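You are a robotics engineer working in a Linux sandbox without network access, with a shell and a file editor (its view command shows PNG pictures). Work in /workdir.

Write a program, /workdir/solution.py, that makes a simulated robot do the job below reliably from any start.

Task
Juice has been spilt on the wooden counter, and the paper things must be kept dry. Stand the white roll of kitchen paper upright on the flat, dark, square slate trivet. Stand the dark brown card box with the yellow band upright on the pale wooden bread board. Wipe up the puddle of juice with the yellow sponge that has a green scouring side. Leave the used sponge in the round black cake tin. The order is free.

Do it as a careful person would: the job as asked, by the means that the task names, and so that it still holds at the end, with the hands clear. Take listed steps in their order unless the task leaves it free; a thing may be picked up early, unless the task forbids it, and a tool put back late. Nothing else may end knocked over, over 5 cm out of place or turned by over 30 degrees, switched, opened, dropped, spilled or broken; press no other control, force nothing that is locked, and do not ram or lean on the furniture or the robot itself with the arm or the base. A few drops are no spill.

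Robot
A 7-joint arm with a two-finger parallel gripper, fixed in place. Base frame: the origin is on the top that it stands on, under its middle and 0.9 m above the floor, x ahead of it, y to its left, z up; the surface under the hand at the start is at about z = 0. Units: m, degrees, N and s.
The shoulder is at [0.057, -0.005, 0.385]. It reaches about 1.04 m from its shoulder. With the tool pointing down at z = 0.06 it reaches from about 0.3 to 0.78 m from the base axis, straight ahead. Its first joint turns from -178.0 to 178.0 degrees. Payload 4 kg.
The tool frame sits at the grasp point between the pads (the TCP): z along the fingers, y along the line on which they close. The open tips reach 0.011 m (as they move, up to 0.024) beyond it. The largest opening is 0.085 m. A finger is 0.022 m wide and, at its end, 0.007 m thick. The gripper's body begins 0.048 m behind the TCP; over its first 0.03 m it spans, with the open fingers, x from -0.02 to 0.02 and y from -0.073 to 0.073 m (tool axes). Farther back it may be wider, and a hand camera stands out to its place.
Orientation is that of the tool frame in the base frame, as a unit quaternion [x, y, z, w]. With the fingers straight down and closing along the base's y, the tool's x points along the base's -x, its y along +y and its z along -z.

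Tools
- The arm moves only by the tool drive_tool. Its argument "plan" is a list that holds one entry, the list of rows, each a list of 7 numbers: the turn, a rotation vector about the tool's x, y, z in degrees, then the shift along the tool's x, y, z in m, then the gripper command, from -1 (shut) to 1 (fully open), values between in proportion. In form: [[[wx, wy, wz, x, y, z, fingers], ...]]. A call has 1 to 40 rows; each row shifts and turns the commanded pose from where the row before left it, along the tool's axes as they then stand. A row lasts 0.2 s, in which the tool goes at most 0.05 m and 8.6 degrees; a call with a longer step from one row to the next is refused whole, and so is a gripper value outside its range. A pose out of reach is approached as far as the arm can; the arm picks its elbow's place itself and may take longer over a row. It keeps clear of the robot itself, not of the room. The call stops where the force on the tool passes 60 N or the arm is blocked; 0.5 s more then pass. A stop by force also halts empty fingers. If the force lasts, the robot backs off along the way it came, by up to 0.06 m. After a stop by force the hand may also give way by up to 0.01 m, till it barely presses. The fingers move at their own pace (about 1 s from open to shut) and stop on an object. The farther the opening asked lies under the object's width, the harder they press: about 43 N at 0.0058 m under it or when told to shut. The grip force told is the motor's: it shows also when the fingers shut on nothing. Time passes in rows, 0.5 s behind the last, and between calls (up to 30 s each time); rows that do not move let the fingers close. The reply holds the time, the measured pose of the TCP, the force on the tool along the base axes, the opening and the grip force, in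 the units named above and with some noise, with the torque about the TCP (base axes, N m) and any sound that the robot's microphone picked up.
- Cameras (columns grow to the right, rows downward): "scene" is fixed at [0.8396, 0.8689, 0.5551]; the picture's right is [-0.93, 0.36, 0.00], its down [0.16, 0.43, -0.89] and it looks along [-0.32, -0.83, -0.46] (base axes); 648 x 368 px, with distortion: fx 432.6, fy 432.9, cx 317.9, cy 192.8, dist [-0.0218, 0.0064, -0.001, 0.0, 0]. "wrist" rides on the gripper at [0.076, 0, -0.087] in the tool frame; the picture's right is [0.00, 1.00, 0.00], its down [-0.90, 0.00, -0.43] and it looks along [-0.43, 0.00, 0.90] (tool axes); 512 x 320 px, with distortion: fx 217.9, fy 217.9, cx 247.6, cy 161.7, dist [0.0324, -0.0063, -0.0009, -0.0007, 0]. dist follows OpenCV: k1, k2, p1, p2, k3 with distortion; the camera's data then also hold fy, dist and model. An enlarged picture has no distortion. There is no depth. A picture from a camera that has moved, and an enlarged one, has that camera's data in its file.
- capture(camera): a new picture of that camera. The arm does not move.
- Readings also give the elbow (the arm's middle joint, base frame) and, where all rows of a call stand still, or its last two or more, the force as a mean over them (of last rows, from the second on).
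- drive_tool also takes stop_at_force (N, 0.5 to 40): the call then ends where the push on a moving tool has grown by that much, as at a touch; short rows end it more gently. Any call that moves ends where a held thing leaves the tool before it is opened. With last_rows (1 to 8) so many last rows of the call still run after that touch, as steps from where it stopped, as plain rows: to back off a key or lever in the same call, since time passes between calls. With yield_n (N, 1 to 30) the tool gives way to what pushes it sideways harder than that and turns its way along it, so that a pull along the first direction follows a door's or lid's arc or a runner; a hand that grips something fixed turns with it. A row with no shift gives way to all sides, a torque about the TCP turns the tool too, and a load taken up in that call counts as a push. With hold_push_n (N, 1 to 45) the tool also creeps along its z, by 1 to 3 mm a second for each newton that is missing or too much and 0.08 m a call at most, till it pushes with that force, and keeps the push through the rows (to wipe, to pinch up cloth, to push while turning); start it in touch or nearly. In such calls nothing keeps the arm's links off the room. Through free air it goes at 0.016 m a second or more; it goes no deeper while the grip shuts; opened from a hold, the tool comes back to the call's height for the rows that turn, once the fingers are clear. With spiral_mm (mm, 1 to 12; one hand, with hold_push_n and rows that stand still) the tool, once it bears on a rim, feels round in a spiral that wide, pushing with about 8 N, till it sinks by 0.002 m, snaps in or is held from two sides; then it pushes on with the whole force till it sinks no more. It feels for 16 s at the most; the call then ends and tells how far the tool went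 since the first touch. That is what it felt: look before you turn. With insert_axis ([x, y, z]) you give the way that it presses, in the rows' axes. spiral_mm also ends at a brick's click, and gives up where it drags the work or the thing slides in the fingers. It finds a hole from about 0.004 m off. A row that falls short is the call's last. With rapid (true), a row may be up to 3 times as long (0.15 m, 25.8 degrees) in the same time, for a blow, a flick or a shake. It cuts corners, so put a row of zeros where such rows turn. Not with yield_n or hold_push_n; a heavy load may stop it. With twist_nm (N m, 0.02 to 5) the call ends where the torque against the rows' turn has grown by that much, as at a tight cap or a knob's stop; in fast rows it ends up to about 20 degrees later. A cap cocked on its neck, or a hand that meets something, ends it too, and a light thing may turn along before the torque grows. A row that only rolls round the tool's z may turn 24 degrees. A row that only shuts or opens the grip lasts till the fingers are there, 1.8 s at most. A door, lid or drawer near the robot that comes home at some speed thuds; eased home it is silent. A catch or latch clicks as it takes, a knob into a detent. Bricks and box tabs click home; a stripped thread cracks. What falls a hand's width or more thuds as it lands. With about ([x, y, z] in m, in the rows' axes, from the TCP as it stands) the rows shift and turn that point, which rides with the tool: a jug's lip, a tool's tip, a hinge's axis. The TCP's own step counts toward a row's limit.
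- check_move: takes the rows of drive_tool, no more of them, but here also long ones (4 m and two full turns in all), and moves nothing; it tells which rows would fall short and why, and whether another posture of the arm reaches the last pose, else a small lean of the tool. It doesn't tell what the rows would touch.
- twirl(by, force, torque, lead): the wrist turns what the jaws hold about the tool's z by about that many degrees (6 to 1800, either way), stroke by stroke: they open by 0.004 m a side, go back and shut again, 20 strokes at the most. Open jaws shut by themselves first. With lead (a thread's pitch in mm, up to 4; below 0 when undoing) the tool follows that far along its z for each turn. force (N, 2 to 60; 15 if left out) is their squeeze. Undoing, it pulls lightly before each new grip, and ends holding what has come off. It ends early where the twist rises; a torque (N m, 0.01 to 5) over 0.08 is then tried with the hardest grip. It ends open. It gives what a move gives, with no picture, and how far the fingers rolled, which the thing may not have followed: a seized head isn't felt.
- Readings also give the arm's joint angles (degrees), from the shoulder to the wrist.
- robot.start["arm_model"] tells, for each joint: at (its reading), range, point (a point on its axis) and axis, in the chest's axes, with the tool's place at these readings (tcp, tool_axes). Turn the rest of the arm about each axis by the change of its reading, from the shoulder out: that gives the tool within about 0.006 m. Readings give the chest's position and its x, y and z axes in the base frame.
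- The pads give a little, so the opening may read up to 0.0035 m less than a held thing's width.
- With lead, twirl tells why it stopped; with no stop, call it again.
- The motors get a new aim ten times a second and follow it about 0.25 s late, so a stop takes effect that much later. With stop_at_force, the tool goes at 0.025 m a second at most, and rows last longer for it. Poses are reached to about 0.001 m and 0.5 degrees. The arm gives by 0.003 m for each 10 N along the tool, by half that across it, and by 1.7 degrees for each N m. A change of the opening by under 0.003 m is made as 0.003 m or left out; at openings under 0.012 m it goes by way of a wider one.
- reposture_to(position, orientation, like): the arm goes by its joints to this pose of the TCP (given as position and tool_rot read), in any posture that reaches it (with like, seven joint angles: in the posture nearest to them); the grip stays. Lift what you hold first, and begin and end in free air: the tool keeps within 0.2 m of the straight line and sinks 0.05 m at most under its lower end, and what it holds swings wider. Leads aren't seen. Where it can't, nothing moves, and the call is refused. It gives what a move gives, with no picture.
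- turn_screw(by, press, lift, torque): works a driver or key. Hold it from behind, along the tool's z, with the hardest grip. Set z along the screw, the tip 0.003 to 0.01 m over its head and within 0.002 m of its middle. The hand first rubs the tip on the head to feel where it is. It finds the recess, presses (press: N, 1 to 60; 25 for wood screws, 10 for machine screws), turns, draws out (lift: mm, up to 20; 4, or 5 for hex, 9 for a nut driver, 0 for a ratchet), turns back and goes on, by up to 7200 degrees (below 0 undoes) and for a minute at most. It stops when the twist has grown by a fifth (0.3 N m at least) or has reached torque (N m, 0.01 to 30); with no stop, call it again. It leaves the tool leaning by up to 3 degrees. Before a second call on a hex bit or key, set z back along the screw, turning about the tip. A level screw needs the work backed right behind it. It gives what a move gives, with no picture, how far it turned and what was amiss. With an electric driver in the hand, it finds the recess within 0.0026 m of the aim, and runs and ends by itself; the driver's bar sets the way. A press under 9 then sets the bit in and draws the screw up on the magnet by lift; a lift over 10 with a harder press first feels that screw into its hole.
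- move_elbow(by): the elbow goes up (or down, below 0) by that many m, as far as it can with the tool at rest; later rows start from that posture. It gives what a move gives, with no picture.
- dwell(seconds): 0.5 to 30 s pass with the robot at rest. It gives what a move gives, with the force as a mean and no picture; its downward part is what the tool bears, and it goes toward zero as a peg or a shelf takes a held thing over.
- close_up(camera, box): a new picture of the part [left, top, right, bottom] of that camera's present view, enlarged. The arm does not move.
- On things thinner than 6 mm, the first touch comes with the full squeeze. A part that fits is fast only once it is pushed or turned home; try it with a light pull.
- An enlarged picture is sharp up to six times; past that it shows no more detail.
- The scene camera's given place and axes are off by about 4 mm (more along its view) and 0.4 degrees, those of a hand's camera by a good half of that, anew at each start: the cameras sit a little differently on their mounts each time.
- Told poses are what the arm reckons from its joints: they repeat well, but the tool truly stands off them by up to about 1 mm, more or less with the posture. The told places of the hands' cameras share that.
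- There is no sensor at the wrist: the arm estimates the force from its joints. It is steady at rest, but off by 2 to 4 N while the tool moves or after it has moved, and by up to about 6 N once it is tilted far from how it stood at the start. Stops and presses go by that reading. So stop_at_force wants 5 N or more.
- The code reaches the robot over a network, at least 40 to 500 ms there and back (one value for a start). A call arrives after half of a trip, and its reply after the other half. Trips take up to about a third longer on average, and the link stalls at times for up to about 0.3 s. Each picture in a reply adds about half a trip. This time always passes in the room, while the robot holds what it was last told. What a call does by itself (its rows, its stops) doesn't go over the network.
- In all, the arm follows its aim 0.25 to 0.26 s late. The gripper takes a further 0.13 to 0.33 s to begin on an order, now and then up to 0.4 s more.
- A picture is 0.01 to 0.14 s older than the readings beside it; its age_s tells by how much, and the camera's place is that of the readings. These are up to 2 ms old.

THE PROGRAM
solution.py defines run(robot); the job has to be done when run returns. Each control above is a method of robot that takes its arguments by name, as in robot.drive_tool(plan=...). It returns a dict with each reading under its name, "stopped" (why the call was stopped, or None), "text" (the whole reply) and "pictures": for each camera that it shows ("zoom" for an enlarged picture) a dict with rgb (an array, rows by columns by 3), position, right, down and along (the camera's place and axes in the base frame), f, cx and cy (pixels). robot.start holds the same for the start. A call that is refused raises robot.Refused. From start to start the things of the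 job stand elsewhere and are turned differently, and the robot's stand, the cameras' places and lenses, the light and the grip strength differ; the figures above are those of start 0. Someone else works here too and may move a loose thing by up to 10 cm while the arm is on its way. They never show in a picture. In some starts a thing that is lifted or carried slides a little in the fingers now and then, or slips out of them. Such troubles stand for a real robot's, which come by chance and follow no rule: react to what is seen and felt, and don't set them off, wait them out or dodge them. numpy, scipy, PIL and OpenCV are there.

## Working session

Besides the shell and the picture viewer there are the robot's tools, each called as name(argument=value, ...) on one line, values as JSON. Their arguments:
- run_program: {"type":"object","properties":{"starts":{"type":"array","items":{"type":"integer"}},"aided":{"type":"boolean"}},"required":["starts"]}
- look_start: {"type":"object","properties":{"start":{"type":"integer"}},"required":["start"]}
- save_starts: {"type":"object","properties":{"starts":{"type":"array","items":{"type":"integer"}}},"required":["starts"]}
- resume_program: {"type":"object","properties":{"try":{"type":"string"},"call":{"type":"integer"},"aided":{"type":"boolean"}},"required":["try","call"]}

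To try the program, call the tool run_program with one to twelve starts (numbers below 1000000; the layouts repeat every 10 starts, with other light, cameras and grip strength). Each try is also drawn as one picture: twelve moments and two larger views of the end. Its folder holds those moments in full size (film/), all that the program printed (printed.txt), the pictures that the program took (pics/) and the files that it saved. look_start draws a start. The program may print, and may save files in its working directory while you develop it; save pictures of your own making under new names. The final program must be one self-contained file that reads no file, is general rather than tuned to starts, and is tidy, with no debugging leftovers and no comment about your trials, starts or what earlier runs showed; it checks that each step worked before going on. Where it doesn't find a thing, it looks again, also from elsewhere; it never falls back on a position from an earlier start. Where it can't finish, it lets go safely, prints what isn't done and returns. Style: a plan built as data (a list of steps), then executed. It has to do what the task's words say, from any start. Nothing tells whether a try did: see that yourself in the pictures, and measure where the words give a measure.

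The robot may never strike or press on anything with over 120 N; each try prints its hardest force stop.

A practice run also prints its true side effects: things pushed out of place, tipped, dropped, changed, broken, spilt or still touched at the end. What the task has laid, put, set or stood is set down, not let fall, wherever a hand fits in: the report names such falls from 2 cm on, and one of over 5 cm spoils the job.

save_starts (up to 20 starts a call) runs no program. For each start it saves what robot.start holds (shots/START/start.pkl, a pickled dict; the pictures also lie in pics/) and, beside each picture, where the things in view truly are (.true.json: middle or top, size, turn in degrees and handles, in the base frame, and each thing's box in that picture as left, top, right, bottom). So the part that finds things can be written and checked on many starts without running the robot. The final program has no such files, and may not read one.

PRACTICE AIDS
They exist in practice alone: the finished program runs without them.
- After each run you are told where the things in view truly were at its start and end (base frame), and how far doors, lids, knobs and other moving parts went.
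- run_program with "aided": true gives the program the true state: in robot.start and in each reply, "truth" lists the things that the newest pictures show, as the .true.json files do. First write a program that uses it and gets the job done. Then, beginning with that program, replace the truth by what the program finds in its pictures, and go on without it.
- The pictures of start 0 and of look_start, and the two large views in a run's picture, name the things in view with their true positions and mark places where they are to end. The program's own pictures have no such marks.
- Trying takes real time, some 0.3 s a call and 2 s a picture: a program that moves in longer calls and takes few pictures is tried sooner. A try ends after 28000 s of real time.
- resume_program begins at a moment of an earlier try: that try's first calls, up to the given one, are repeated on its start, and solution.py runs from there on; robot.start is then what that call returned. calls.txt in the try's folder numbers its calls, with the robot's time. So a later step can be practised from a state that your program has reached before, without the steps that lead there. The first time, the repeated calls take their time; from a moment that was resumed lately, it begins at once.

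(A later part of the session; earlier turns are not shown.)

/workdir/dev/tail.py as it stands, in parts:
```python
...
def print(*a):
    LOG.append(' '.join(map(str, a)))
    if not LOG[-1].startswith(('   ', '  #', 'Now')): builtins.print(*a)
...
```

View /tmp/s205b.png

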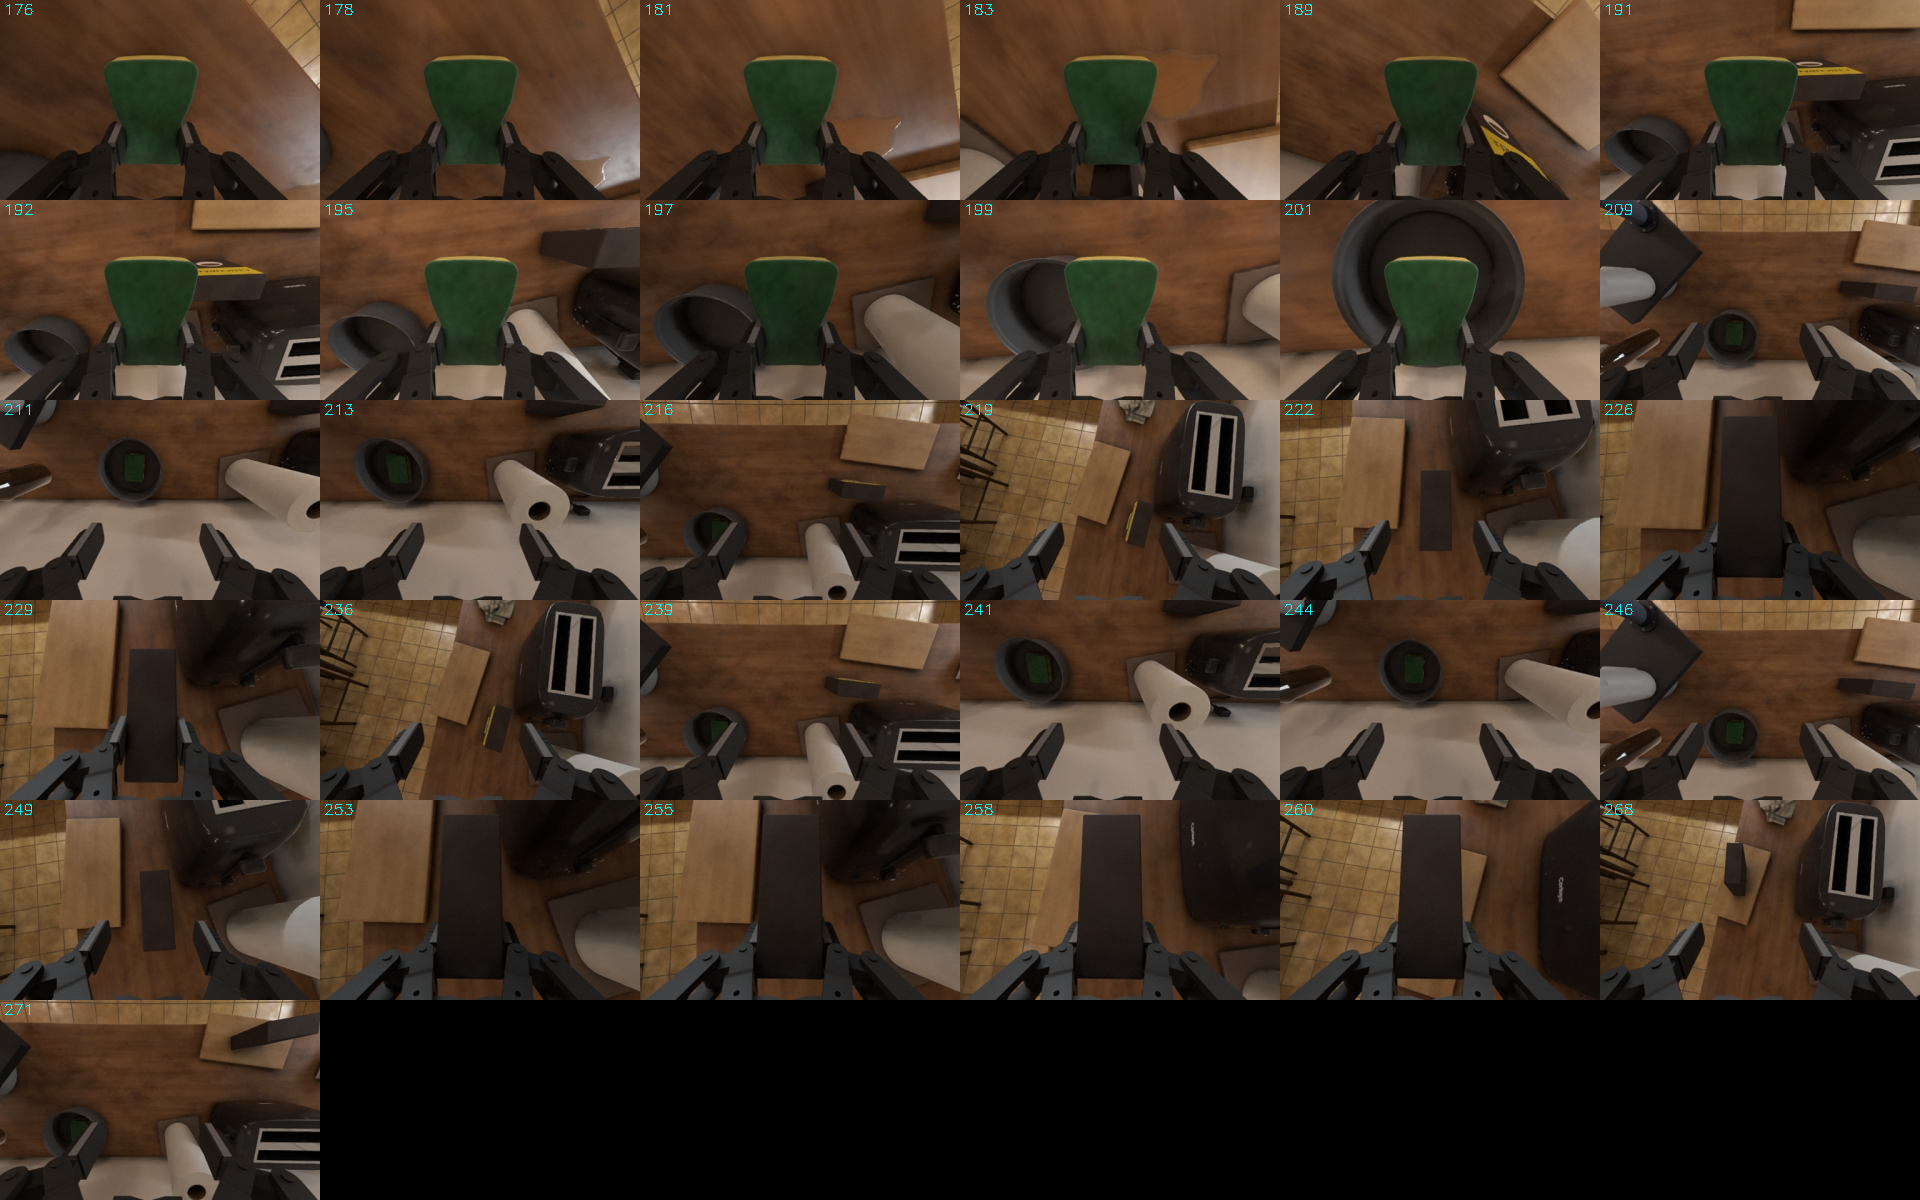

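```bash
cd /workdir && python - <<'EOF'
import json, numpy as np, cv2
from PIL import Image
d='runs/029_start205/pics/'
for n in ['091','129','159','216','239','095','126','155','219','236']:
    j=json.load(open(d+n+'_wrist.json'))
    im=np.array(Image.open(d+n+'_wrist.png').convert('RGB')).astype(np.float32)
    lab=cv2.cvtColor(im/255,cv2.COLOR_RGB2Lab)
    print(n, np.round(j['position'],4), np.round(j['along'],3))
EOF
sed -n 756,1065p solution.py
```

```text
091 [0.4335 0.4449 0.5309] [ 0.172 -0.166 -0.971]
129 [0.4352 0.4451 0.5311] [ 0.162 -0.166 -0.973]
159 [0.4348 0.445  0.5305] [ 0.163 -0.166 -0.972]
216 [0.4362 0.4443 0.5307] [ 0.16  -0.165 -0.973]
239 [0.435  0.4447 0.5312] [ 0.166 -0.165 -0.972]
095 [0.5522 0.5708 0.5141] [ 0.094  0.137 -0.986]
126 [0.5524 0.5704 0.5145] [ 0.097  0.137 -0.986]
155 [0.5524 0.5708 0.5149] [ 0.092  0.132 -0.987]
219 [0.5529 0.571  0.5143] [ 0.093  0.132 -0.987]
236 [0.5526 0.5699 0.5142] [ 0.096  0.137 -0.986]


# ---------------------------------------------------------------- planning

class Grip(NamedTuple):
    """Where the tool meets a thing: along its length, across it and up from its foot, how tilted and how turned."""
    along: float
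    across: float
    up: float
    tilt: float = 0.0
    cost: float = 0.0
    turn: float = 0.0

    def offset(self, yaw):
        return turned(np.array([self.along, self.across]), yaw)

    def pose(self, thing):
        return np.r_[thing.xy + self.offset(thing.yaw), thing.z + self.up, thing.yaw + self.turn, self.tilt]


class Handling(NamedTuple):
    grips: list
    opening: float          # of the fingers as they come and go
    squeeze: float          # the opening that is asked for to hold it
    widths: tuple           # the least and the greatest opening that it shows when held
    standoff: float         # the rise that frees the fingers
    sink: float = 0.0       # how far the fingers sink as they open, so that it cannot cling to one of them
    paper: bool = True
    deep: bool = False      # held so deep that it could slide onto the counter and still be in the fingers


HANDLING = {
    # The roll is too wide for the jaws, so one finger goes into its core. Tilted grips lengthen the arm's reach.
    'roll': Handling([Grip(0, side * 0.037, 0.262, tilt, tilt / 20) for side, tilt in product((1, -1), (0, 22))],
                     opening=0.06, squeeze=0.0, widths=(0.022, 0.04), standoff=0.045, sink=0.008),
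    'box': Handling([Grip(0, 0, 0.133), Grip(-0.015, 0, 0.135, 10, 0.3), Grip(-0.03, 0, 0.137, 20, 0.2),
                     Grip(-0.036, 0, 0.137, 35, 0.35), Grip(-0.036, 0, 0.137, 48, 0.48)],
                    opening=0.075, squeeze=0.0, widths=(0.036, 0.056), standoff=0.065, deep=True),
    # The sponge is held high up, so that the fingertips stay off the counter as it wipes.
    'sponge': Handling([Grip(along, 0, 0.029, tilt, abs(tilt) / 50 + abs(along) * 20)
                        for along, tilt in product((0, -0.012, 0.012), (0, -12, 12, -24, 24))],
                       opening=0.082, squeeze=0.045, widths=(0.035, 0.063), standoff=0.04, paper=False),
}
CARRY_HEIGHT = 0.028
LOOK_HEIGHT = 0.035


class Load(NamedTuple):
    name: str
    grip: Grip

    @lru_cache(maxsize=64)
    def points(self, grow=0.0):
        """Tool-frame points on the held thing."""
        shape = KINDS[self.name].shape
        pose = self.grip.pose(shape)
        return attitude(pose).inv().apply(shape.skin(grow) - pose[:3])

    def standing(self, pose, foot):
        """The held thing as it stands once the tool has let go of it at a pose."""
        yaw = pose[3] - self.grip.turn
        return KINDS[self.name].shape.at(pose[:2] - self.grip.offset(yaw), yaw, foot)


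class Option(NamedTuple):
    """Some work for the tool: the poses that it goes through once it has come to the first of them."""
    cost: float
    poses: np.ndarray
    grip: Grip = None


class Task(NamedTuple):
    """What is to be done with a load: its options, what they may touch, and a test of what is to follow."""
    options: Callable
    touching: tuple = ()
    leads_on: Callable = None


def reachable(options):
    """The options that the arm can reach, cheapest first."""
    options = list(options)
    if not options:
        return []
    firsts = np.cumsum([0] + [len(option.poses) for option in options[:-1]])
    within = np.logical_and.reduceat(strain(np.vstack([option.poses for option in options])) == 0, firsts)
    return sorted((option for option, good in zip(options, within) if good), key=lambda option: option.cost)


def needed(choice):
    if choice is None:
        raise NoWay('there is no clear way within reach')
    return choice


class Planner:
    """Lists what the tool could do, and finds clear ways to it."""
    TIGHT, TRAVEL, ROOMY = 0.003, 0.018, 0.04
    PATIENCE = 36

    def __init__(self, arm, world):
        self.arm, self.world = arm, world
        self.dead_ends = 0

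    def clearance(self, poses, opening, load=None, ignore=()):
        """At each pose, the least gap between the hand or its load and anything else.

        A load also has to stay over the counter, and paper off the juice.
        """
        balls = hand_balls(opening)
        if load is None:
            return (self.world.distance(carried(poses, balls[:, :3]), ignore) - balls[:, 3]).min(1)
        foot, _ = np.split(load.points(), 2)
        balls = np.vstack([balls, at_height(foot, 0.0)])
        points = carried(poses, balls[:, :3])
        gaps = (self.world.distance(points, (*ignore, load.name)) - balls[:, 3]).min(1)
        shadow = points[:, balls[:, 3] == 0, :2]
        gaps = np.minimum(gaps, Counter.DEPTH - self.world.counter.from_wall(shadow.mean(1)))
        if HANDLING[load.name].paper:
            gaps = np.minimum(gaps, cKDTree(self.world.juice).query(shadow)[0].min(1) - 0.005)
        return gaps

    def ways(self, start, goal, load):
        """Waypoints that may lead from start to goal, best first: a load stays low, an empty hand goes over things."""
        shift = goal[:2] - start[:2]
        sideways = turned(shift / max(np.linalg.norm(shift), 1e-6), 90)
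        lowest, ways = min(start[2], goal[2]), []
        heights = [lowest] + [z for z in lowest + np.array([0.02, 0.04, 0.07, 0.11, 0.16, 0.22, 0.3]) if z < 0.46]
        bulges = (0, -0.05, 0.05, -0.1, 0.1, -0.17, 0.17, -0.25, 0.25)
        for z, bulge, share, square in product(heights, bulges, (0.5, 0, 1), (True, False)):
            first, last = (raised(end, max(0.0, z - end[2])) for end in (start, goal))
            middle = (first[:3] + last[:3]) / 2 + [*(bulge * sideways), 0]
            via = np.r_[middle, start[3:] + share * (goal[3:] - start[3:])]
            cost = abs(bulge) + 0.04 * abs(share - 0.5) + 0.15 * (not square) + (8 * z if load else abs(z - 0.33))
            ways.append((cost, np.array([start, first, via, last, goal] if square else [start, via, goal])))
        distinct = {way[np.r_[True, np.diff(way, axis=0).any(1)]].tobytes(): (cost, way)
                    for cost, way in sorted(ways, key=lambda entry: -entry[0])}
        return [way for _, way in sorted(distinct.values(), key=lambda entry: entry[0])]

    def route(self, start, joints, work, opening, load):
        """Waypoints from start to the work's first pose, and the joint angles at the end of the work; or None."""
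        ends = np.array([start, work[0]])
        end_gaps, start_strain = self.clearance(ends, opening, load) - 0.003, strain(ends)[0]
        ways, rehearsals = self.ways(*ends, load), 0
        middles = np.array([way[len(way) // 2] for way in ways])
        for way in compress(ways, self.clearance(middles, opening, load) >= min(self.TRAVEL, *end_gaps)):
            poses = subdivide(way, 0.02, 7)
            near = np.linalg.norm(poses[:, None, :2] - ends[:, :2], axis=-1) < 0.05
            if (strain(poses) > near[:, 0] * (start_strain + 0.003)).any():
                continue
            least_gaps = np.where(near, end_gaps, np.inf).min(1, initial=self.TRAVEL)
            if (self.clearance(poses, opening, load) < least_gaps).any():
                continue
            last, links = self.arm.rehearse(joints, subdivide([*way, *work], 0.03, 8))
            if last is not None and self.world.distance(links).min() > LINK_RADIUS + 0.01:
                return way[1:], last
            rehearsals += 1
            if rehearsals == 25:
                break
        return None

    def choose(self, options, opening, load=None, touching=(), start=None, leads_on=None):
        """The best of the options to which there is a way, and that way; or None.

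        The work may touch the things named. The start is a pose with its joint angles. Where leads_on
        is given, it has to accept the option and the state in which that leaves the arm.
        """
        if start is None:
            self.dead_ends = 0
        rated = []
        for option in reachable(options)[:200]:
            gap = self.clearance(subdivide(option.poses, 0.02, 7), opening, load, touching).min()
            if gap > self.TIGHT:
                rated.append((option.cost + self.crowding(gap), option))
        for _, option in sorted(rated, key=lambda entry: entry[0])[:4 if start else 16]:
            found = self.route(*(start or (self.arm.pose, self.arm.joints)), option.poses, opening, load)
            if found and (leads_on is None or leads_on(option, (option.poses[-1], found[1]))):
                return option, found[0]
            self.dead_ends += found is None
            if self.dead_ends > self.PATIENCE:
                break
        return None

    def choose_grasp(self, name, task, start=None):
        """The best grasp of a thing after which the task can be done with it, and the way there; or None."""
        handling = HANDLING[name]
        later = {grip[:4]: reachable(task.options(Load(name, grip))) for grip in handling.grips}
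        grips = [grip._replace(cost=grip.cost + later[grip[:4]][0].cost) for grip in handling.grips if later[grip[:4]]]

        def leads_on(option, state):
            load = Load(name, option.grip)
            return self.choose(later[option.grip[:4]], handling.widths[1], load, task.touching, state, task.leads_on)

        return self.choose(self.grasps(name, grips), handling.opening, None, (name,), start, leads_on)

    def staging(self, name, task):
        """The task of standing a thing where it can be taken anew, with the grip that suits the given task best."""
        suited = [(grip.cost + option.cost, grip) for grip in HANDLING[name].grips
                  for option in reachable(task.options(Load(name, grip)))[:1]]
        if not suited:
            raise NoWay(f'the place for the {name} is out of reach')
        near = self.world.thing(name).xy
        return Task(lambda load: self.settings_aside(load, near, min(suited)[1]), leads_on=self.frees(name, task))

    def frees(self, name, task):
        """A test of whether an option leaves a thing standing where it can be taken for the task."""
        def leads_on(option, state):
            before, pose = self.world.things, option.poses[-1]
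            self.world.things = {**before, name: Load(name, option.grip).standing(pose, 0.0)}
            upright = self.arm.upright(pose)
            found = self.choose_grasp(name, task, state if upright is None else (pose, upright))
            self.world.things = before
            return found

        return leads_on

    def crowding(self, gap):
        return 15 * max(0.0, self.ROOMY - gap)

    def awkwardness(self, pose):
        """The camera is best kept on the room's side, a tilted tool in line with the arm, and the elbow bent."""
        from_room = wrapped(pose[3] - bearing(self.world.counter.normal))
        from_arm = pose[3] - bearing(pose[:2] - ARM_AXIS)
        stretch = max(0.0, np.linalg.norm(shoulder_to_wrist(pose)) - 0.70)
        return 0.001 * abs(from_room) + 0.0005 * abs(from_arm) + 0.0001 * abs(from_arm * pose[4]) + 20 * stretch

    def grasps(self, name, grips):
        """Hover, grasp and lift, for each of the grips and each way round."""
        thing = self.world.thing(name)
        yaws = np.arange(-240, 240, 15.0) if thing.round else thing.yaw + 180.0 * np.arange(-2, 3)
        for grip, yaw in product(grips, yaws):
            pose = grip.pose(thing.at(thing.xy, yaw))
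            lift = self.lift(pose, thing.z)
            poses = np.array([raised(pose, HANDLING[name].standoff + LOOK_HEIGHT), pose, lift])
            yield Option(grip.cost + self.awkwardness(pose), poses, grip)

    def pushes(self, name):
        """Hover, sink behind a low thing, push it lengthwise with the back of a shut finger, back off and rise."""
        thing, handling = self.world.thing(name), HANDLING[name]
        yaws = thing.yaw + 180.0 * np.arange(-2, 3)
        for yaw, way, shift, tilt in product(yaws, (1, -1), (0.05, 0.08, 0.11), (0, -15, 15, -30, 30)):
            grip = Grip(-way * (thing.length / 2 + 0.01), -0.02 * np.sin(np.radians(tilt)), 0.033, tilt, turn=90)
            stages = [thing.at(thing.xy + way * by * heading(yaw), yaw) for by in (-0.012, shift, shift - 0.015)]
            behind, pushed, freed = map(grip.pose, stages)
            if self.clearance(subdivide([behind, pushed], 0.02, 7), 0.0, Load(name, grip)).min() > self.TIGHT:
                room = self.clearance(handling.grips[0].pose(stages[1])[None], handling.opening, ignore=(name,))[0]
                poses = np.array([raised(behind, 0.075), behind, pushed, freed, raised(freed, 0.075)])
                cost = 3 * shift + abs(tilt) / 100 + 2 * self.crowding(room) + self.awkwardness(behind)
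                yield Option(cost, poses, grip)

    def lift(self, pose, foot):
        return raised(pose, CARRY_HEIGHT + max(0.0, 0.006 - foot))

    def setting(self, load, thing, cost, over=0.0):
        """Hover, set down and withdraw, so that the load comes to stand like the thing."""
        pose = load.grip.pose(thing)
        poses = [raised(pose, over + CARRY_HEIGHT - 0.004), pose, raised(pose, over + HANDLING[load.name].standoff)]
        return Option(cost + self.awkwardness(pose), np.array(poses), load.grip)

    def settings_on(self, load, name):
        """Ways to stand the load wholly on or in a support, near its middle."""
        support, shape = self.world.thing(name), KINDS[load.name].shape
        offsets = grid(np.arange(-8, 9), np.arange(-3, 4)).reshape(-1, 2) * 0.01
        spots = support.xy + turned(offsets, support.yaw)
        for yaw in bearing(support.xy - ARM_AXIS) + np.arange(-150, 151, 15.0):
            margins = -support.sideways(spots[:, None] + shape.at((0, 0), yaw).skin()[:, :2]).max(1)
            for spot, margin in zip(spots[margins > 0.008], margins[margins > 0.008]):
                cost = 10 * np.linalg.norm(spot - support.xy) + 20 * max(0.0, 0.03 - margin)
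                yield self.setting(load, shape.at(spot, yaw, support.floor), cost, over=support.top - support.floor)

    def settings_aside(self, load, near, next_grip=None):
        """Ways to stand the load on the bare counter near a place, where it can be taken again with the next grip."""
        next_load = Load(load.name, next_grip or load.grip)
        spots = self.world.cells[::2, :-8:2].reshape(-1, 2)
        things = [KINDS[load.name].shape.at(spot, bearing(spot - ARM_AXIS), 0.0) for spot in spots]
        poses = np.array([next_load.grip.pose(thing) for thing in things])
        nearer = np.c_[poses[:, :2] - 0.015 * heading(poses[:, 3]), poses[:, 2:]]
        gaps = self.clearance(poses, HANDLING[load.name].opening, next_load)
        for thing, gap in compress(zip(things, gaps), (gaps > 0.01) & (strain(poses) + strain(nearer) == 0)):
            yield self.setting(load, thing, np.linalg.norm(thing.xy - near) + self.crowding(gap))

    def wipes(self, load):
        """Hover, then strokes to and fro across the juice with the sponge's long side leading.

        The sponge overshoots the juice at the ends and at the sides, by less where room is short.
        """
        shape, juice = KINDS[load.name].shape, self.world.juice
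        yaws = bearing(juice.mean(0) - ARM_AXIS) + np.arange(-150, 151, 15.0)
        overshoots = ((0.05, 0.018, 0.0), (0.025, 0.01, 0.7), (0.008, 0.004, 1.4), (-0.012, -0.008, 3.0))
        for (at_ends, at_sides, cost), yaw, way in product(overshoots, yaws, (1, -1)):
            local = turned(juice, -yaw)
            middle, half = (local.max(0) + local.min(0)) / 2, np.ptp(local, axis=0) / 2
            spread = max(0.0, half[0] + at_sides - shape.length / 2)
            stroke = max(0.012, half[1] + at_ends - shape.width / 2)
            lanes = np.linspace(-spread, spread, 2 + int(spread / 0.02))
            corners = [(lane, (-1) ** index * end * stroke) for index, lane in enumerate(lanes) for end in (-way, way)]
            poses = [load.grip.pose(shape.at(turned(middle + corner, yaw), yaw, 0.0)) for corner in corners]
            poses = np.array([raised(poses[0], 0.035), *poses, raised(poses[-1], 0.035)])
            yield Option(cost + self.awkwardness(poses[1]), poses, load.grip)

    def viewpoints(self, load, xy, aim):
        """Poses at which a place on the counter lies at the given point of the tool frame."""
        for yaw in bearing(xy - ARM_AXIS) + np.arange(-150, 151, 15.0):
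            pose = np.r_[xy, 0.0, yaw, load.grip.tilt]
            pose[:3] -= attitude(pose).apply(aim)
            yield Option(self.awkwardness(pose), pose[None])


# ---------------------------------------------------------------- doing

# Views of the counter, as (along it, out from the wall, height, turn from facing the room, tilt).
```

```bash
cd /workdir && sed -n 1065,1395p solution.py
```

```text
# Views of the counter, as (along it, out from the wall, height, turn from facing the room, tilt).
# The second round is for what the first one misses.
SURVEYS = (((0.37, 0.32, 0.45, 0, 15), (0.36, 0.17, 0.43, 0, 0), (0.55, 0.17, 0.42, 0, 0),
            (0.58, 0.33, 0.43, 0, 12), (0.74, 0.39, 0.40, -80, 35)),
           ((0.57, 0.43, 0.42, 0, 0), (0.47, 0.24, 0.49, 0, 0), (0.40, 0.43, 0.45, 0, 0), (0.30, 0.40, 0.29, 0, 0)))

# Points of the tool frame that the hand camera sees past a load.
AHEAD_OF_LOAD = (0.076, 0.0, 0.29)
BESIDE_LOAD = ((0.03, -0.17, 0.31), (0.03, 0.17, 0.31))


class Job:
    """The robot's skills."""

    def __init__(self, robot):
        self.arm = Arm(robot)
        self.load = None
        self.sag_at_grasp = 0.0
        self.dropped = set()
        self.world = self.planner = None

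    def view(self, picture=None, past_load=True):
        """A view, from the hand camera if no picture is given, with the fingers and what they hold blanked out."""
        picture, state = picture or self.arm.photograph(), self.arm.state
        hulls = finger_hulls(self.arm.opening) + ([self.load.points(0.005)] if self.load and past_load else [])
        frame = Rotation.from_quat(state['tool_rot'])
        return View(picture, [frame.apply(hull) + state['position'] for hull in hulls])

    def get_bearings(self):
        """Rises clear of the post, swings clear of the wall, takes up a good posture and looks over the counter."""
        arm = self.arm
        pose = raised(arm.pose, max(0.0, 0.33 - arm.pose[2]))
        swing = [pose] + [swung(pose, -turn) for turn in np.arange(5, bearing(pose[:2] - ARM_AXIS) - 50, 5)]
        arm.go([*swing, raised(swing[-1], 0.46 - pose[2])])
        first_view = self.view()
        counter, swing = find_counter([first_view]), [arm.pose]
        side = np.sign(turned(arm.pose[:2] - ARM_AXIS, 90) @ counter.normal)
        while counter.from_wall(swing[-1]) < 0.28 and len(swing) < 15:
            swing.append(swung(swing[-1], 5 * side))
        arm.go(swing)
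        arm.straighten(np.r_[swing[-1][:3], bearing(counter.normal), 0.0])
        views = []
        for spot in SURVEYS[0]:
            arm.go([self.survey_pose(counter, *spot)])
            views.append(self.view())
            counter = find_counter([first_view, *views])
        self.world = World(counter, views)
        self.planner = Planner(arm, self.world)
        self.take_in(views)
        for name in list(self.world.things):
            self.watch(name)

    @staticmethod
    def survey_pose(counter, along, out, z, turn, tilt):
        return np.r_[counter.point(along, out), z, bearing(counter.normal) + turn, tilt]

    def take_in(self, views):
        for name in KINDS:
            self.world.locate(name, views)
        for name in HANDLING:
            thing = self.world.things.get(name)
            if thing and thing.z != self.world.foot_at(thing.xy):
                self.world.locate(name, views)
        self.world.map_clutter(views)
        self.world.map_juice(views)

    def survey(self):
        """Looks over the whole counter with an empty hand, and from further places if something is missing."""
        arm, views = self.arm, []
        for spots in SURVEYS:
            poses = [self.survey_pose(self.world.counter, *spot) for spot in spots]
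            if np.linalg.norm(poses[-1][:2] - arm.pose[:2]) < np.linalg.norm(poses[0][:2] - arm.pose[:2]):
                poses.reverse()
            options = [Option(10.0 * rank, pose[None]) for rank, pose in enumerate(poses)]
            while choice := self.planner.choose(options, arm.opening):
                visited, way = choice
                options = [option for option in options if option is not visited]
                arm.go(way)
                if abs(arm.joints[2]) > np.radians(10) and arm.pose[2] > 0.38:
                    arm.straighten(way[-1])
                if arm.aim != FULL_OPENING:
                    arm.grip(FULL_OPENING)
                views.append(self.view())
            if not views:
                raise NoWay('there is no clear way to a view of the counter')
            self.take_in(views)
            if len(self.world.things) == len(KINDS) and self.world.spill is not None:
                break

    def look(self, view, target=None):
        """Follows the things in a view; tells whether they are all still where they were."""
        before = dict(self.world.things)
        for name in before:
            if not self.world.follow(name, [view]) and name == target:
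                raise Lost(f'the {name} is no longer where it was')
        return all(thing.shift_from(before[name]) < 0.015 for name, thing in self.world.things.items())

    def watch(self, name):
        """False if the room's camera shows that a thing has been moved."""
        return name not in WATCHED or self.world.watch(name, self.view(self.arm.photograph('scene')))

    def peek(self, xy, aim):
        """Carries the load to where the hand camera sees a place past it, and returns that view."""
        self.carry(Task(lambda load: self.planner.viewpoints(load, xy, aim)))
        return self.view()

    def seek(self, name):
        """Looks for a thing round its last place, past either side of the load."""
        views, xy = [], self.world.things[name].xy
        for aim in BESIDE_LOAD:
            with suppress(NoWay):
                views.append(self.peek(xy, aim))
        if not views or not self.world.follow(name, views):
            raise Trouble(f'the {name} is not to be seen past the {self.load.name}')

    def holds(self, name):
        return self.load is not None and self.load.name == name

    def feels_load(self):
        return self.arm.opening > HANDLING[self.load.name].widths[0] and self.arm.state['grip_force'] > 2

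    def check_hold(self):
        if not self.feels_load() or self.arm.opening > HANDLING[self.load.name].widths[1]:
            raise Trouble(f'the {self.load.name} is not properly in the fingers')

    def sag(self, picture):
        pose = self.arm.pose
        thing = self.load.standing(pose, pose[2] - self.load.grip.up)
        return self.world.sag(self.load.name, thing, self.view(picture, past_load=False))

    def check_slide(self, picture):
        """A load that has slid far down in the fingers has to be taken anew."""
        name, grip = self.load
        slide = self.sag(picture) - self.sag_at_grasp if HANDLING[name].deep else 0.0
        if slide > 0.013:
            self.load = Load(name, grip._replace(up=grip.up + slide))
            raise Trouble(f'the {name} has slid in the fingers')

    def carry(self, task, support=None):
        """Takes the load to the best of the task's options, leg by leg, and plans anew if something has moved."""
        for _ in range(5):
            option, way = needed(self.planner.choose(task.options(self.load), self.arm.opening, self.load,
                                                     task.touching, leads_on=task.leads_on))
            if len(way) > 2 and np.array_equal(way[-1, :2], way[-2, :2]):
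                way = way[:-1]
            poses = subdivide([self.arm.pose, *way], 0.02, 7)
            for leg in np.array_split(poses, int(np.ceil(len(poses) / 7))):
                self.arm.go(leg, 0.02, 4.0, stop_at_force=10)
                self.check_hold()
                picture = self.arm.photograph()
                if np.linalg.norm(leg[-1, :2] - way[-1, :2]) > 0.01:
                    self.check_slide(picture)
                if not self.look(self.view(picture), support):
                    break
            else:
                if self.watch(support):
                    return option
        raise Trouble('things keep moving')

    def pick(self, name, task):
        """Takes a thing with a grip that suits the task."""
        arm, handling = self.arm, HANDLING[name]
        self.free_hand()
        arm.grip(handling.opening)
        for _ in range(5):
            option, way = needed(self.planner.choose_grasp(name, task))
            arm.go(way)
            if self.look(self.view(), name):
                break
        else:
            raise Trouble('things keep moving')
        thing, yaw = self.world.thing(name), option.poses[0, 3]
        grasp = option.grip.pose(thing.at(thing.xy, yaw if thing.round else nearest_angle(thing.yaw, yaw, 180)))
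        arm.go([raised(grasp, handling.standoff)], step=0.02)
        arm.go([grasp], step=0.005, stop_at_force=8)
        arm.grip(handling.squeeze)
        self.load = Load(name, option.grip)
        del self.world.things[name]
        self.check_hold()
        if handling.deep:
            self.sag_at_grasp = self.sag(arm.photograph())
        arm.go([self.planner.lift(grasp, thing.z)], step=0.008)
        self.check_hold()
        if handling.deep:
            self.check_slide(arm.photograph())

    def push_clear(self, name, task):
        """Pushes a thing that is hemmed in to where the fingers can get round it."""
        arm, planner = self.arm, self.planner
        choice = planner.choose(planner.pushes(name), 0.0, touching=(name,), leads_on=planner.frees(name, task))
        option, way = needed(choice)
        arm.grip(0.0)
        arm.go(way)
        if self.look(self.view(), name):
            arm.go(option.poses[1:], step=0.005, stop_at_force=8)
        self.survey()

    def place(self, task, support=None):
        """Carries the load to the best of the task's settings and sets it down."""
        name = self.load.name
        _, pose, clear = self.carry(task, support).poses
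        self.lower(pose[2])
        if self.arm.pose[2] - pose[2] > (0.042 if HANDLING[name].deep else 0.026):
            self.arm.move([raised(self.arm.pose, 0.03)], step=0.01)
            raise Lost(f'the {name} has met something on its way down')
        self.let_go(clear[2] - pose[2])
        self.dropped.discard(name)

    def lower(self, z):
        """Goes straight down till the load touches, which it should at the given height of the tool."""
        self.arm.move([np.r_[self.arm.pose[:2], z - 0.008, self.arm.pose[3:]]], step=0.004, stop_at_force=6)

    def let_go(self, rise):
        """Opens the fingers and lifts them off the load."""
        arm, pose, load = self.arm, self.arm.pose, self.load
        handling = HANDLING[load.name]
        if handling.sink:
            arm.grip(arm.opening + 0.01)
            arm.aim = handling.opening
            arm.move([raised(pose, -handling.sink)], step=0.002)
        arm.grip(handling.opening)
        self.world.things[load.name] = load.standing(pose, self.world.foot_at(load.standing(pose, 0.0).xy))
        self.load = None
        arm.move([raised(pose, rise)], step=0.01)

    def stand_on(self, name, support):
        """Puts a thing on or in a support; if no one grip suits both places, it is first stood where one does."""
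        touching = () if self.world.thing(support).hollow else (support,)
        task = Task(lambda load: self.planner.settings_on(load, support), touching)
        if not self.holds(name):
            try:
                self.pick(name, task)
            except NoWay:
                staging = self.planner.staging(name, task)
                self.pick(name, staging)
                self.place(staging)
                self.survey()
                self.pick(name, task)
        try:
            self.place(task, support)
        except Lost as trouble:
            print(f'  Trouble: {trouble}')
            self.seek(support)
            self.place(task, support)
        self.survey()

    def wipe(self):
        """Wipes across the juice with the sponge, looks, and goes over what is left."""
        arm, world = self.arm, self.world
        if world.spill is None:
            raise Trouble('no puddle is to be seen')
        task = Task(self.planner.wipes)
        if not self.holds('sponge'):
            try:
                self.pick('sponge', task)
            except NoWay:
                self.push_clear('sponge', task)
                self.pick('sponge', task)
        for _ in range(4):
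            _, *strokes, _ = self.carry(task).poses
            self.lower(strokes[0][2] - 0.004)
            in_touch = [raised(pose, arm.pose[2] - pose[2]) for pose in strokes[1:]]
            stopped = arm.move(in_touch, step=0.012, hold_push_n=8)
            world.is_wiped = True
            if stopped:
                raise Trouble(f'the wiping was stopped: {stopped}')
            arm.move([raised(arm.pose, 0.04)], step=0.01)
            world.map_juice([self.peek(world.fine_cells[world.spill].mean(0), AHEAD_OF_LOAD)])
            if self.is_dry():
                return

    def is_dry(self):
        return self.world.spill is not None and self.world.wet.sum() * World.JUICE_CELL ** 2 < 1e-4

    def stands_on(self, name, support):
        things = self.world.things
        if name in self.dropped or name not in things or support not in things:
            return False
        return things[support].sideways(things[name].skin()).max() < 0.006

    def free_hand(self):
        """Stands whatever is held on a dry and free spot nearby or, failing that, where it is."""
        if self.load and self.feels_load():
            here = self.load.standing(self.arm.pose, 0.0)
            gap = self.planner.clearance(self.load.grip.pose(here)[None], self.arm.opening, self.load)[0]
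            if gap < 0.005 or self.world.foot_at(here.xy) > 0:
                attempt(self.place, Task(lambda load: self.planner.settings_aside(load, here.xy)))
        if self.load:
            if self.feels_load():
                self.lower(self.load.grip.up)
            else:
                self.dropped.add(self.load.name)
            self.let_go(HANDLING[self.load.name].standoff)

    def recover(self):
        """Lets go safely, rises and looks over the counter anew."""
        self.free_hand()
        if self.arm.pose[2] < 0.3:
            self.arm.move([raised(self.arm.pose, 0.05)], step=0.01)
        self.survey()


class Step(NamedTuple):
    title: str
    act: Callable
    is_done: Callable
    arguments: tuple = ()
    is_due: Callable = lambda job: True


PLAN = [
    Step('stand the kitchen roll on the trivet', Job.stand_on, Job.stands_on, ('roll', 'trivet')),
    Step('stand the box on the bread board', Job.stand_on, Job.stands_on, ('box', 'board')),
    Step('wipe up the juice with the sponge', Job.wipe, Job.is_dry),
    Step('leave the sponge in the cake tin', Job.stand_on, Job.stands_on, ('sponge', 'tin'),
         is_due=lambda job: job.world.is_wiped),
]
ROUNDS, TRIES = 3, 2


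def run(robot):
    job = Job(robot)
    if any(attempt(job.get_bearings) for _ in range(TRIES)):
        for _, step, _ in product(range(ROUNDS), PLAN, range(TRIES)):
            if step.is_due(job) and not step.is_done(job, *step.arguments):
                print(f'Now: {step.title}')
                if not attempt(step.act, job, *step.arguments):
                    attempt(job.recover)
        attempt(job.free_hand)
    undone = [step.title for step in PLAN if job.world is None or not step.is_done(job, *step.arguments)]
    print('Not done: ' + '; '.join(undone) if undone else 'All done.')
```

```bash
cd /workdir && for d in runs/0*_start*; do n=$(grep -c "Trouble" $d/printed.txt 2>/dev/null); if [ "${n:-0}" -gt 0 ]; then echo "$d: $(grep Trouble $d/printed.txt | sed 's/.*Trouble: //' | cut -c1-60 | sort | uniq -c | tr -s ' ' | tr '\n' ';')"; fi; done | tail -60; ls -d runs/0*_start* | wc -l; ls runs | sed 's/_start.*//' | uniq -c
```

```text
runs/011_start6:  2 there is no clear way within reach;
runs/012_start1:  1 the box is not to be seen standing anywhere; 1 the hand did not arrive: out of reach; 2 there is no clear way within reach;
runs/012_start2:  1 there is no clear way within reach;
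runs/012_start7:  1 the hand did not arrive: out of reach;
runs/012_start8:  1 there is no clear way within reach;
runs/012_start9:  5 there is no clear way within reach;
runs/013_start2:  1 the box is not properly in the fingers;
runs/013_start9:  1 the box is not properly in the fingers; 1 the hand did not arrive: out of reach;
runs/014_start9:  1 the box has slid in the fingers;
runs/015_start41:  1 the hand did not arrive: stopped in row 5: the held thing le;
runs/015_start43:  1 the box has slid in the fingers;
runs/015_start45:  1 there is no clear way within reach;
runs/015_start48:  1 the box has slid in the fingers;
runs/016_start59:  2 the box has slid in the fingers;
runs/017_start20:  1 the sponge has met something on its way down; 5 the sponge is not to be seen standing anywhere;
runs/017_start21:  1 the box is not to be seen standing anywhere; 1 the sponge has met something on its way down; 5 the sponge is not to be seen standing anywhere;
runs/017_start27:  1 the box is not to be seen standing anywhere; 1 the sponge has met something on its way down; 1 the sponge is no longer where it was; 5 the sponge is not to be seen standing anywhere; 3 there is no clear way within reach;
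runs/017_start29:  1 the box has slid in the fingers;
runs/022_start165:  1 the hand did not arrive: stopped in row 23: the force on the; 1 the hand did not arrive: stopped in row 24: the force on the;
runs/023_start165:  1 the board is no longer where it was; 1 the trivet is no longer where it was; 2 there is no clear way within reach;
runs/023_start20:  1 the board is no longer where it was; 1 the tin is no longer where it was; 1 the trivet is no longer where it was;
runs/023_start21:  1 the box is no longer where it was; 1 the tin is no longer where it was; 1 the trivet is no longer where it was;
runs/023_start27:  1 the box is no longer where it was; 1 the trivet is no longer where it was;
runs/023_start29:  1 the tin is no longer where it was; 1 the trivet is no longer where it was;
runs/023_start38:  2 the box has slid in the fingers; 1 the sponge is no longer where it was; 1 the tin is no longer where it was; 1 the tin is not to be seen standing anywhere; 1 the trivet is no longer where it was;
runs/024_start165:  2 the hand did not arrive: stopped in row 8: the force on the ; 1 the roll is not properly in the fingers;
runs/024_start22:  1 the box is not properly in the fingers; 1 the roll is not properly in the fingers; 1 the sponge is not properly in the fingers;
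runs/024_start23:  1 the roll is not properly in the fingers; 1 the sponge is not properly in the fingers;
runs/024_start24:  1 the hand did not arrive: stopped in row 6: the force on the ; 1 the hand did not arrive: stopped in row 9: the force on the ; 1 the roll is not properly in the fingers; 2 there is no clear way within reach;
runs/024_start26:  1 the box has slid in the fingers; 1 the hand did not arrive: stopped in row 6: the force on the ; 1 the sponge is not properly in the fingers;
runs/024_start38:  1 the box has slid in the fingers; 1 the box is not properly in the fingers; 1 the hand did not arrive: stopped in row 6: the force on the ; 1 the sponge is not properly in the fingers;
runs/026_start2:  6 the sponge is not to be seen standing anywhere;
runs/026_start5:  1 there is no clear way within reach;
runs/027_start3:  1 there is no clear way within reach;
runs/028_start3:  1 there is no clear way within reach;
runs/028_start8:  1 there is no clear way within reach;
runs/029_start202:  1 the box has slid in the fingers;
runs/029_start205:  3 the box has slid in the fingers;
runs/029_start208:  2 the box has slid in the fingers;
runs/029_start209:  1 the box has slid in the fingers;
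116
      1 002
      5 003
      1 004
      1 005
      1 006
      1 007
      1 008
      1 009
      1 011
      9 012
      6 013
      8 014
     10 015
     10 016
      6 017
      1 020
      1 021
     12 022
      6 023
      6 024
      4 025
      4 026
      6 027
      4 028
     10 029
```

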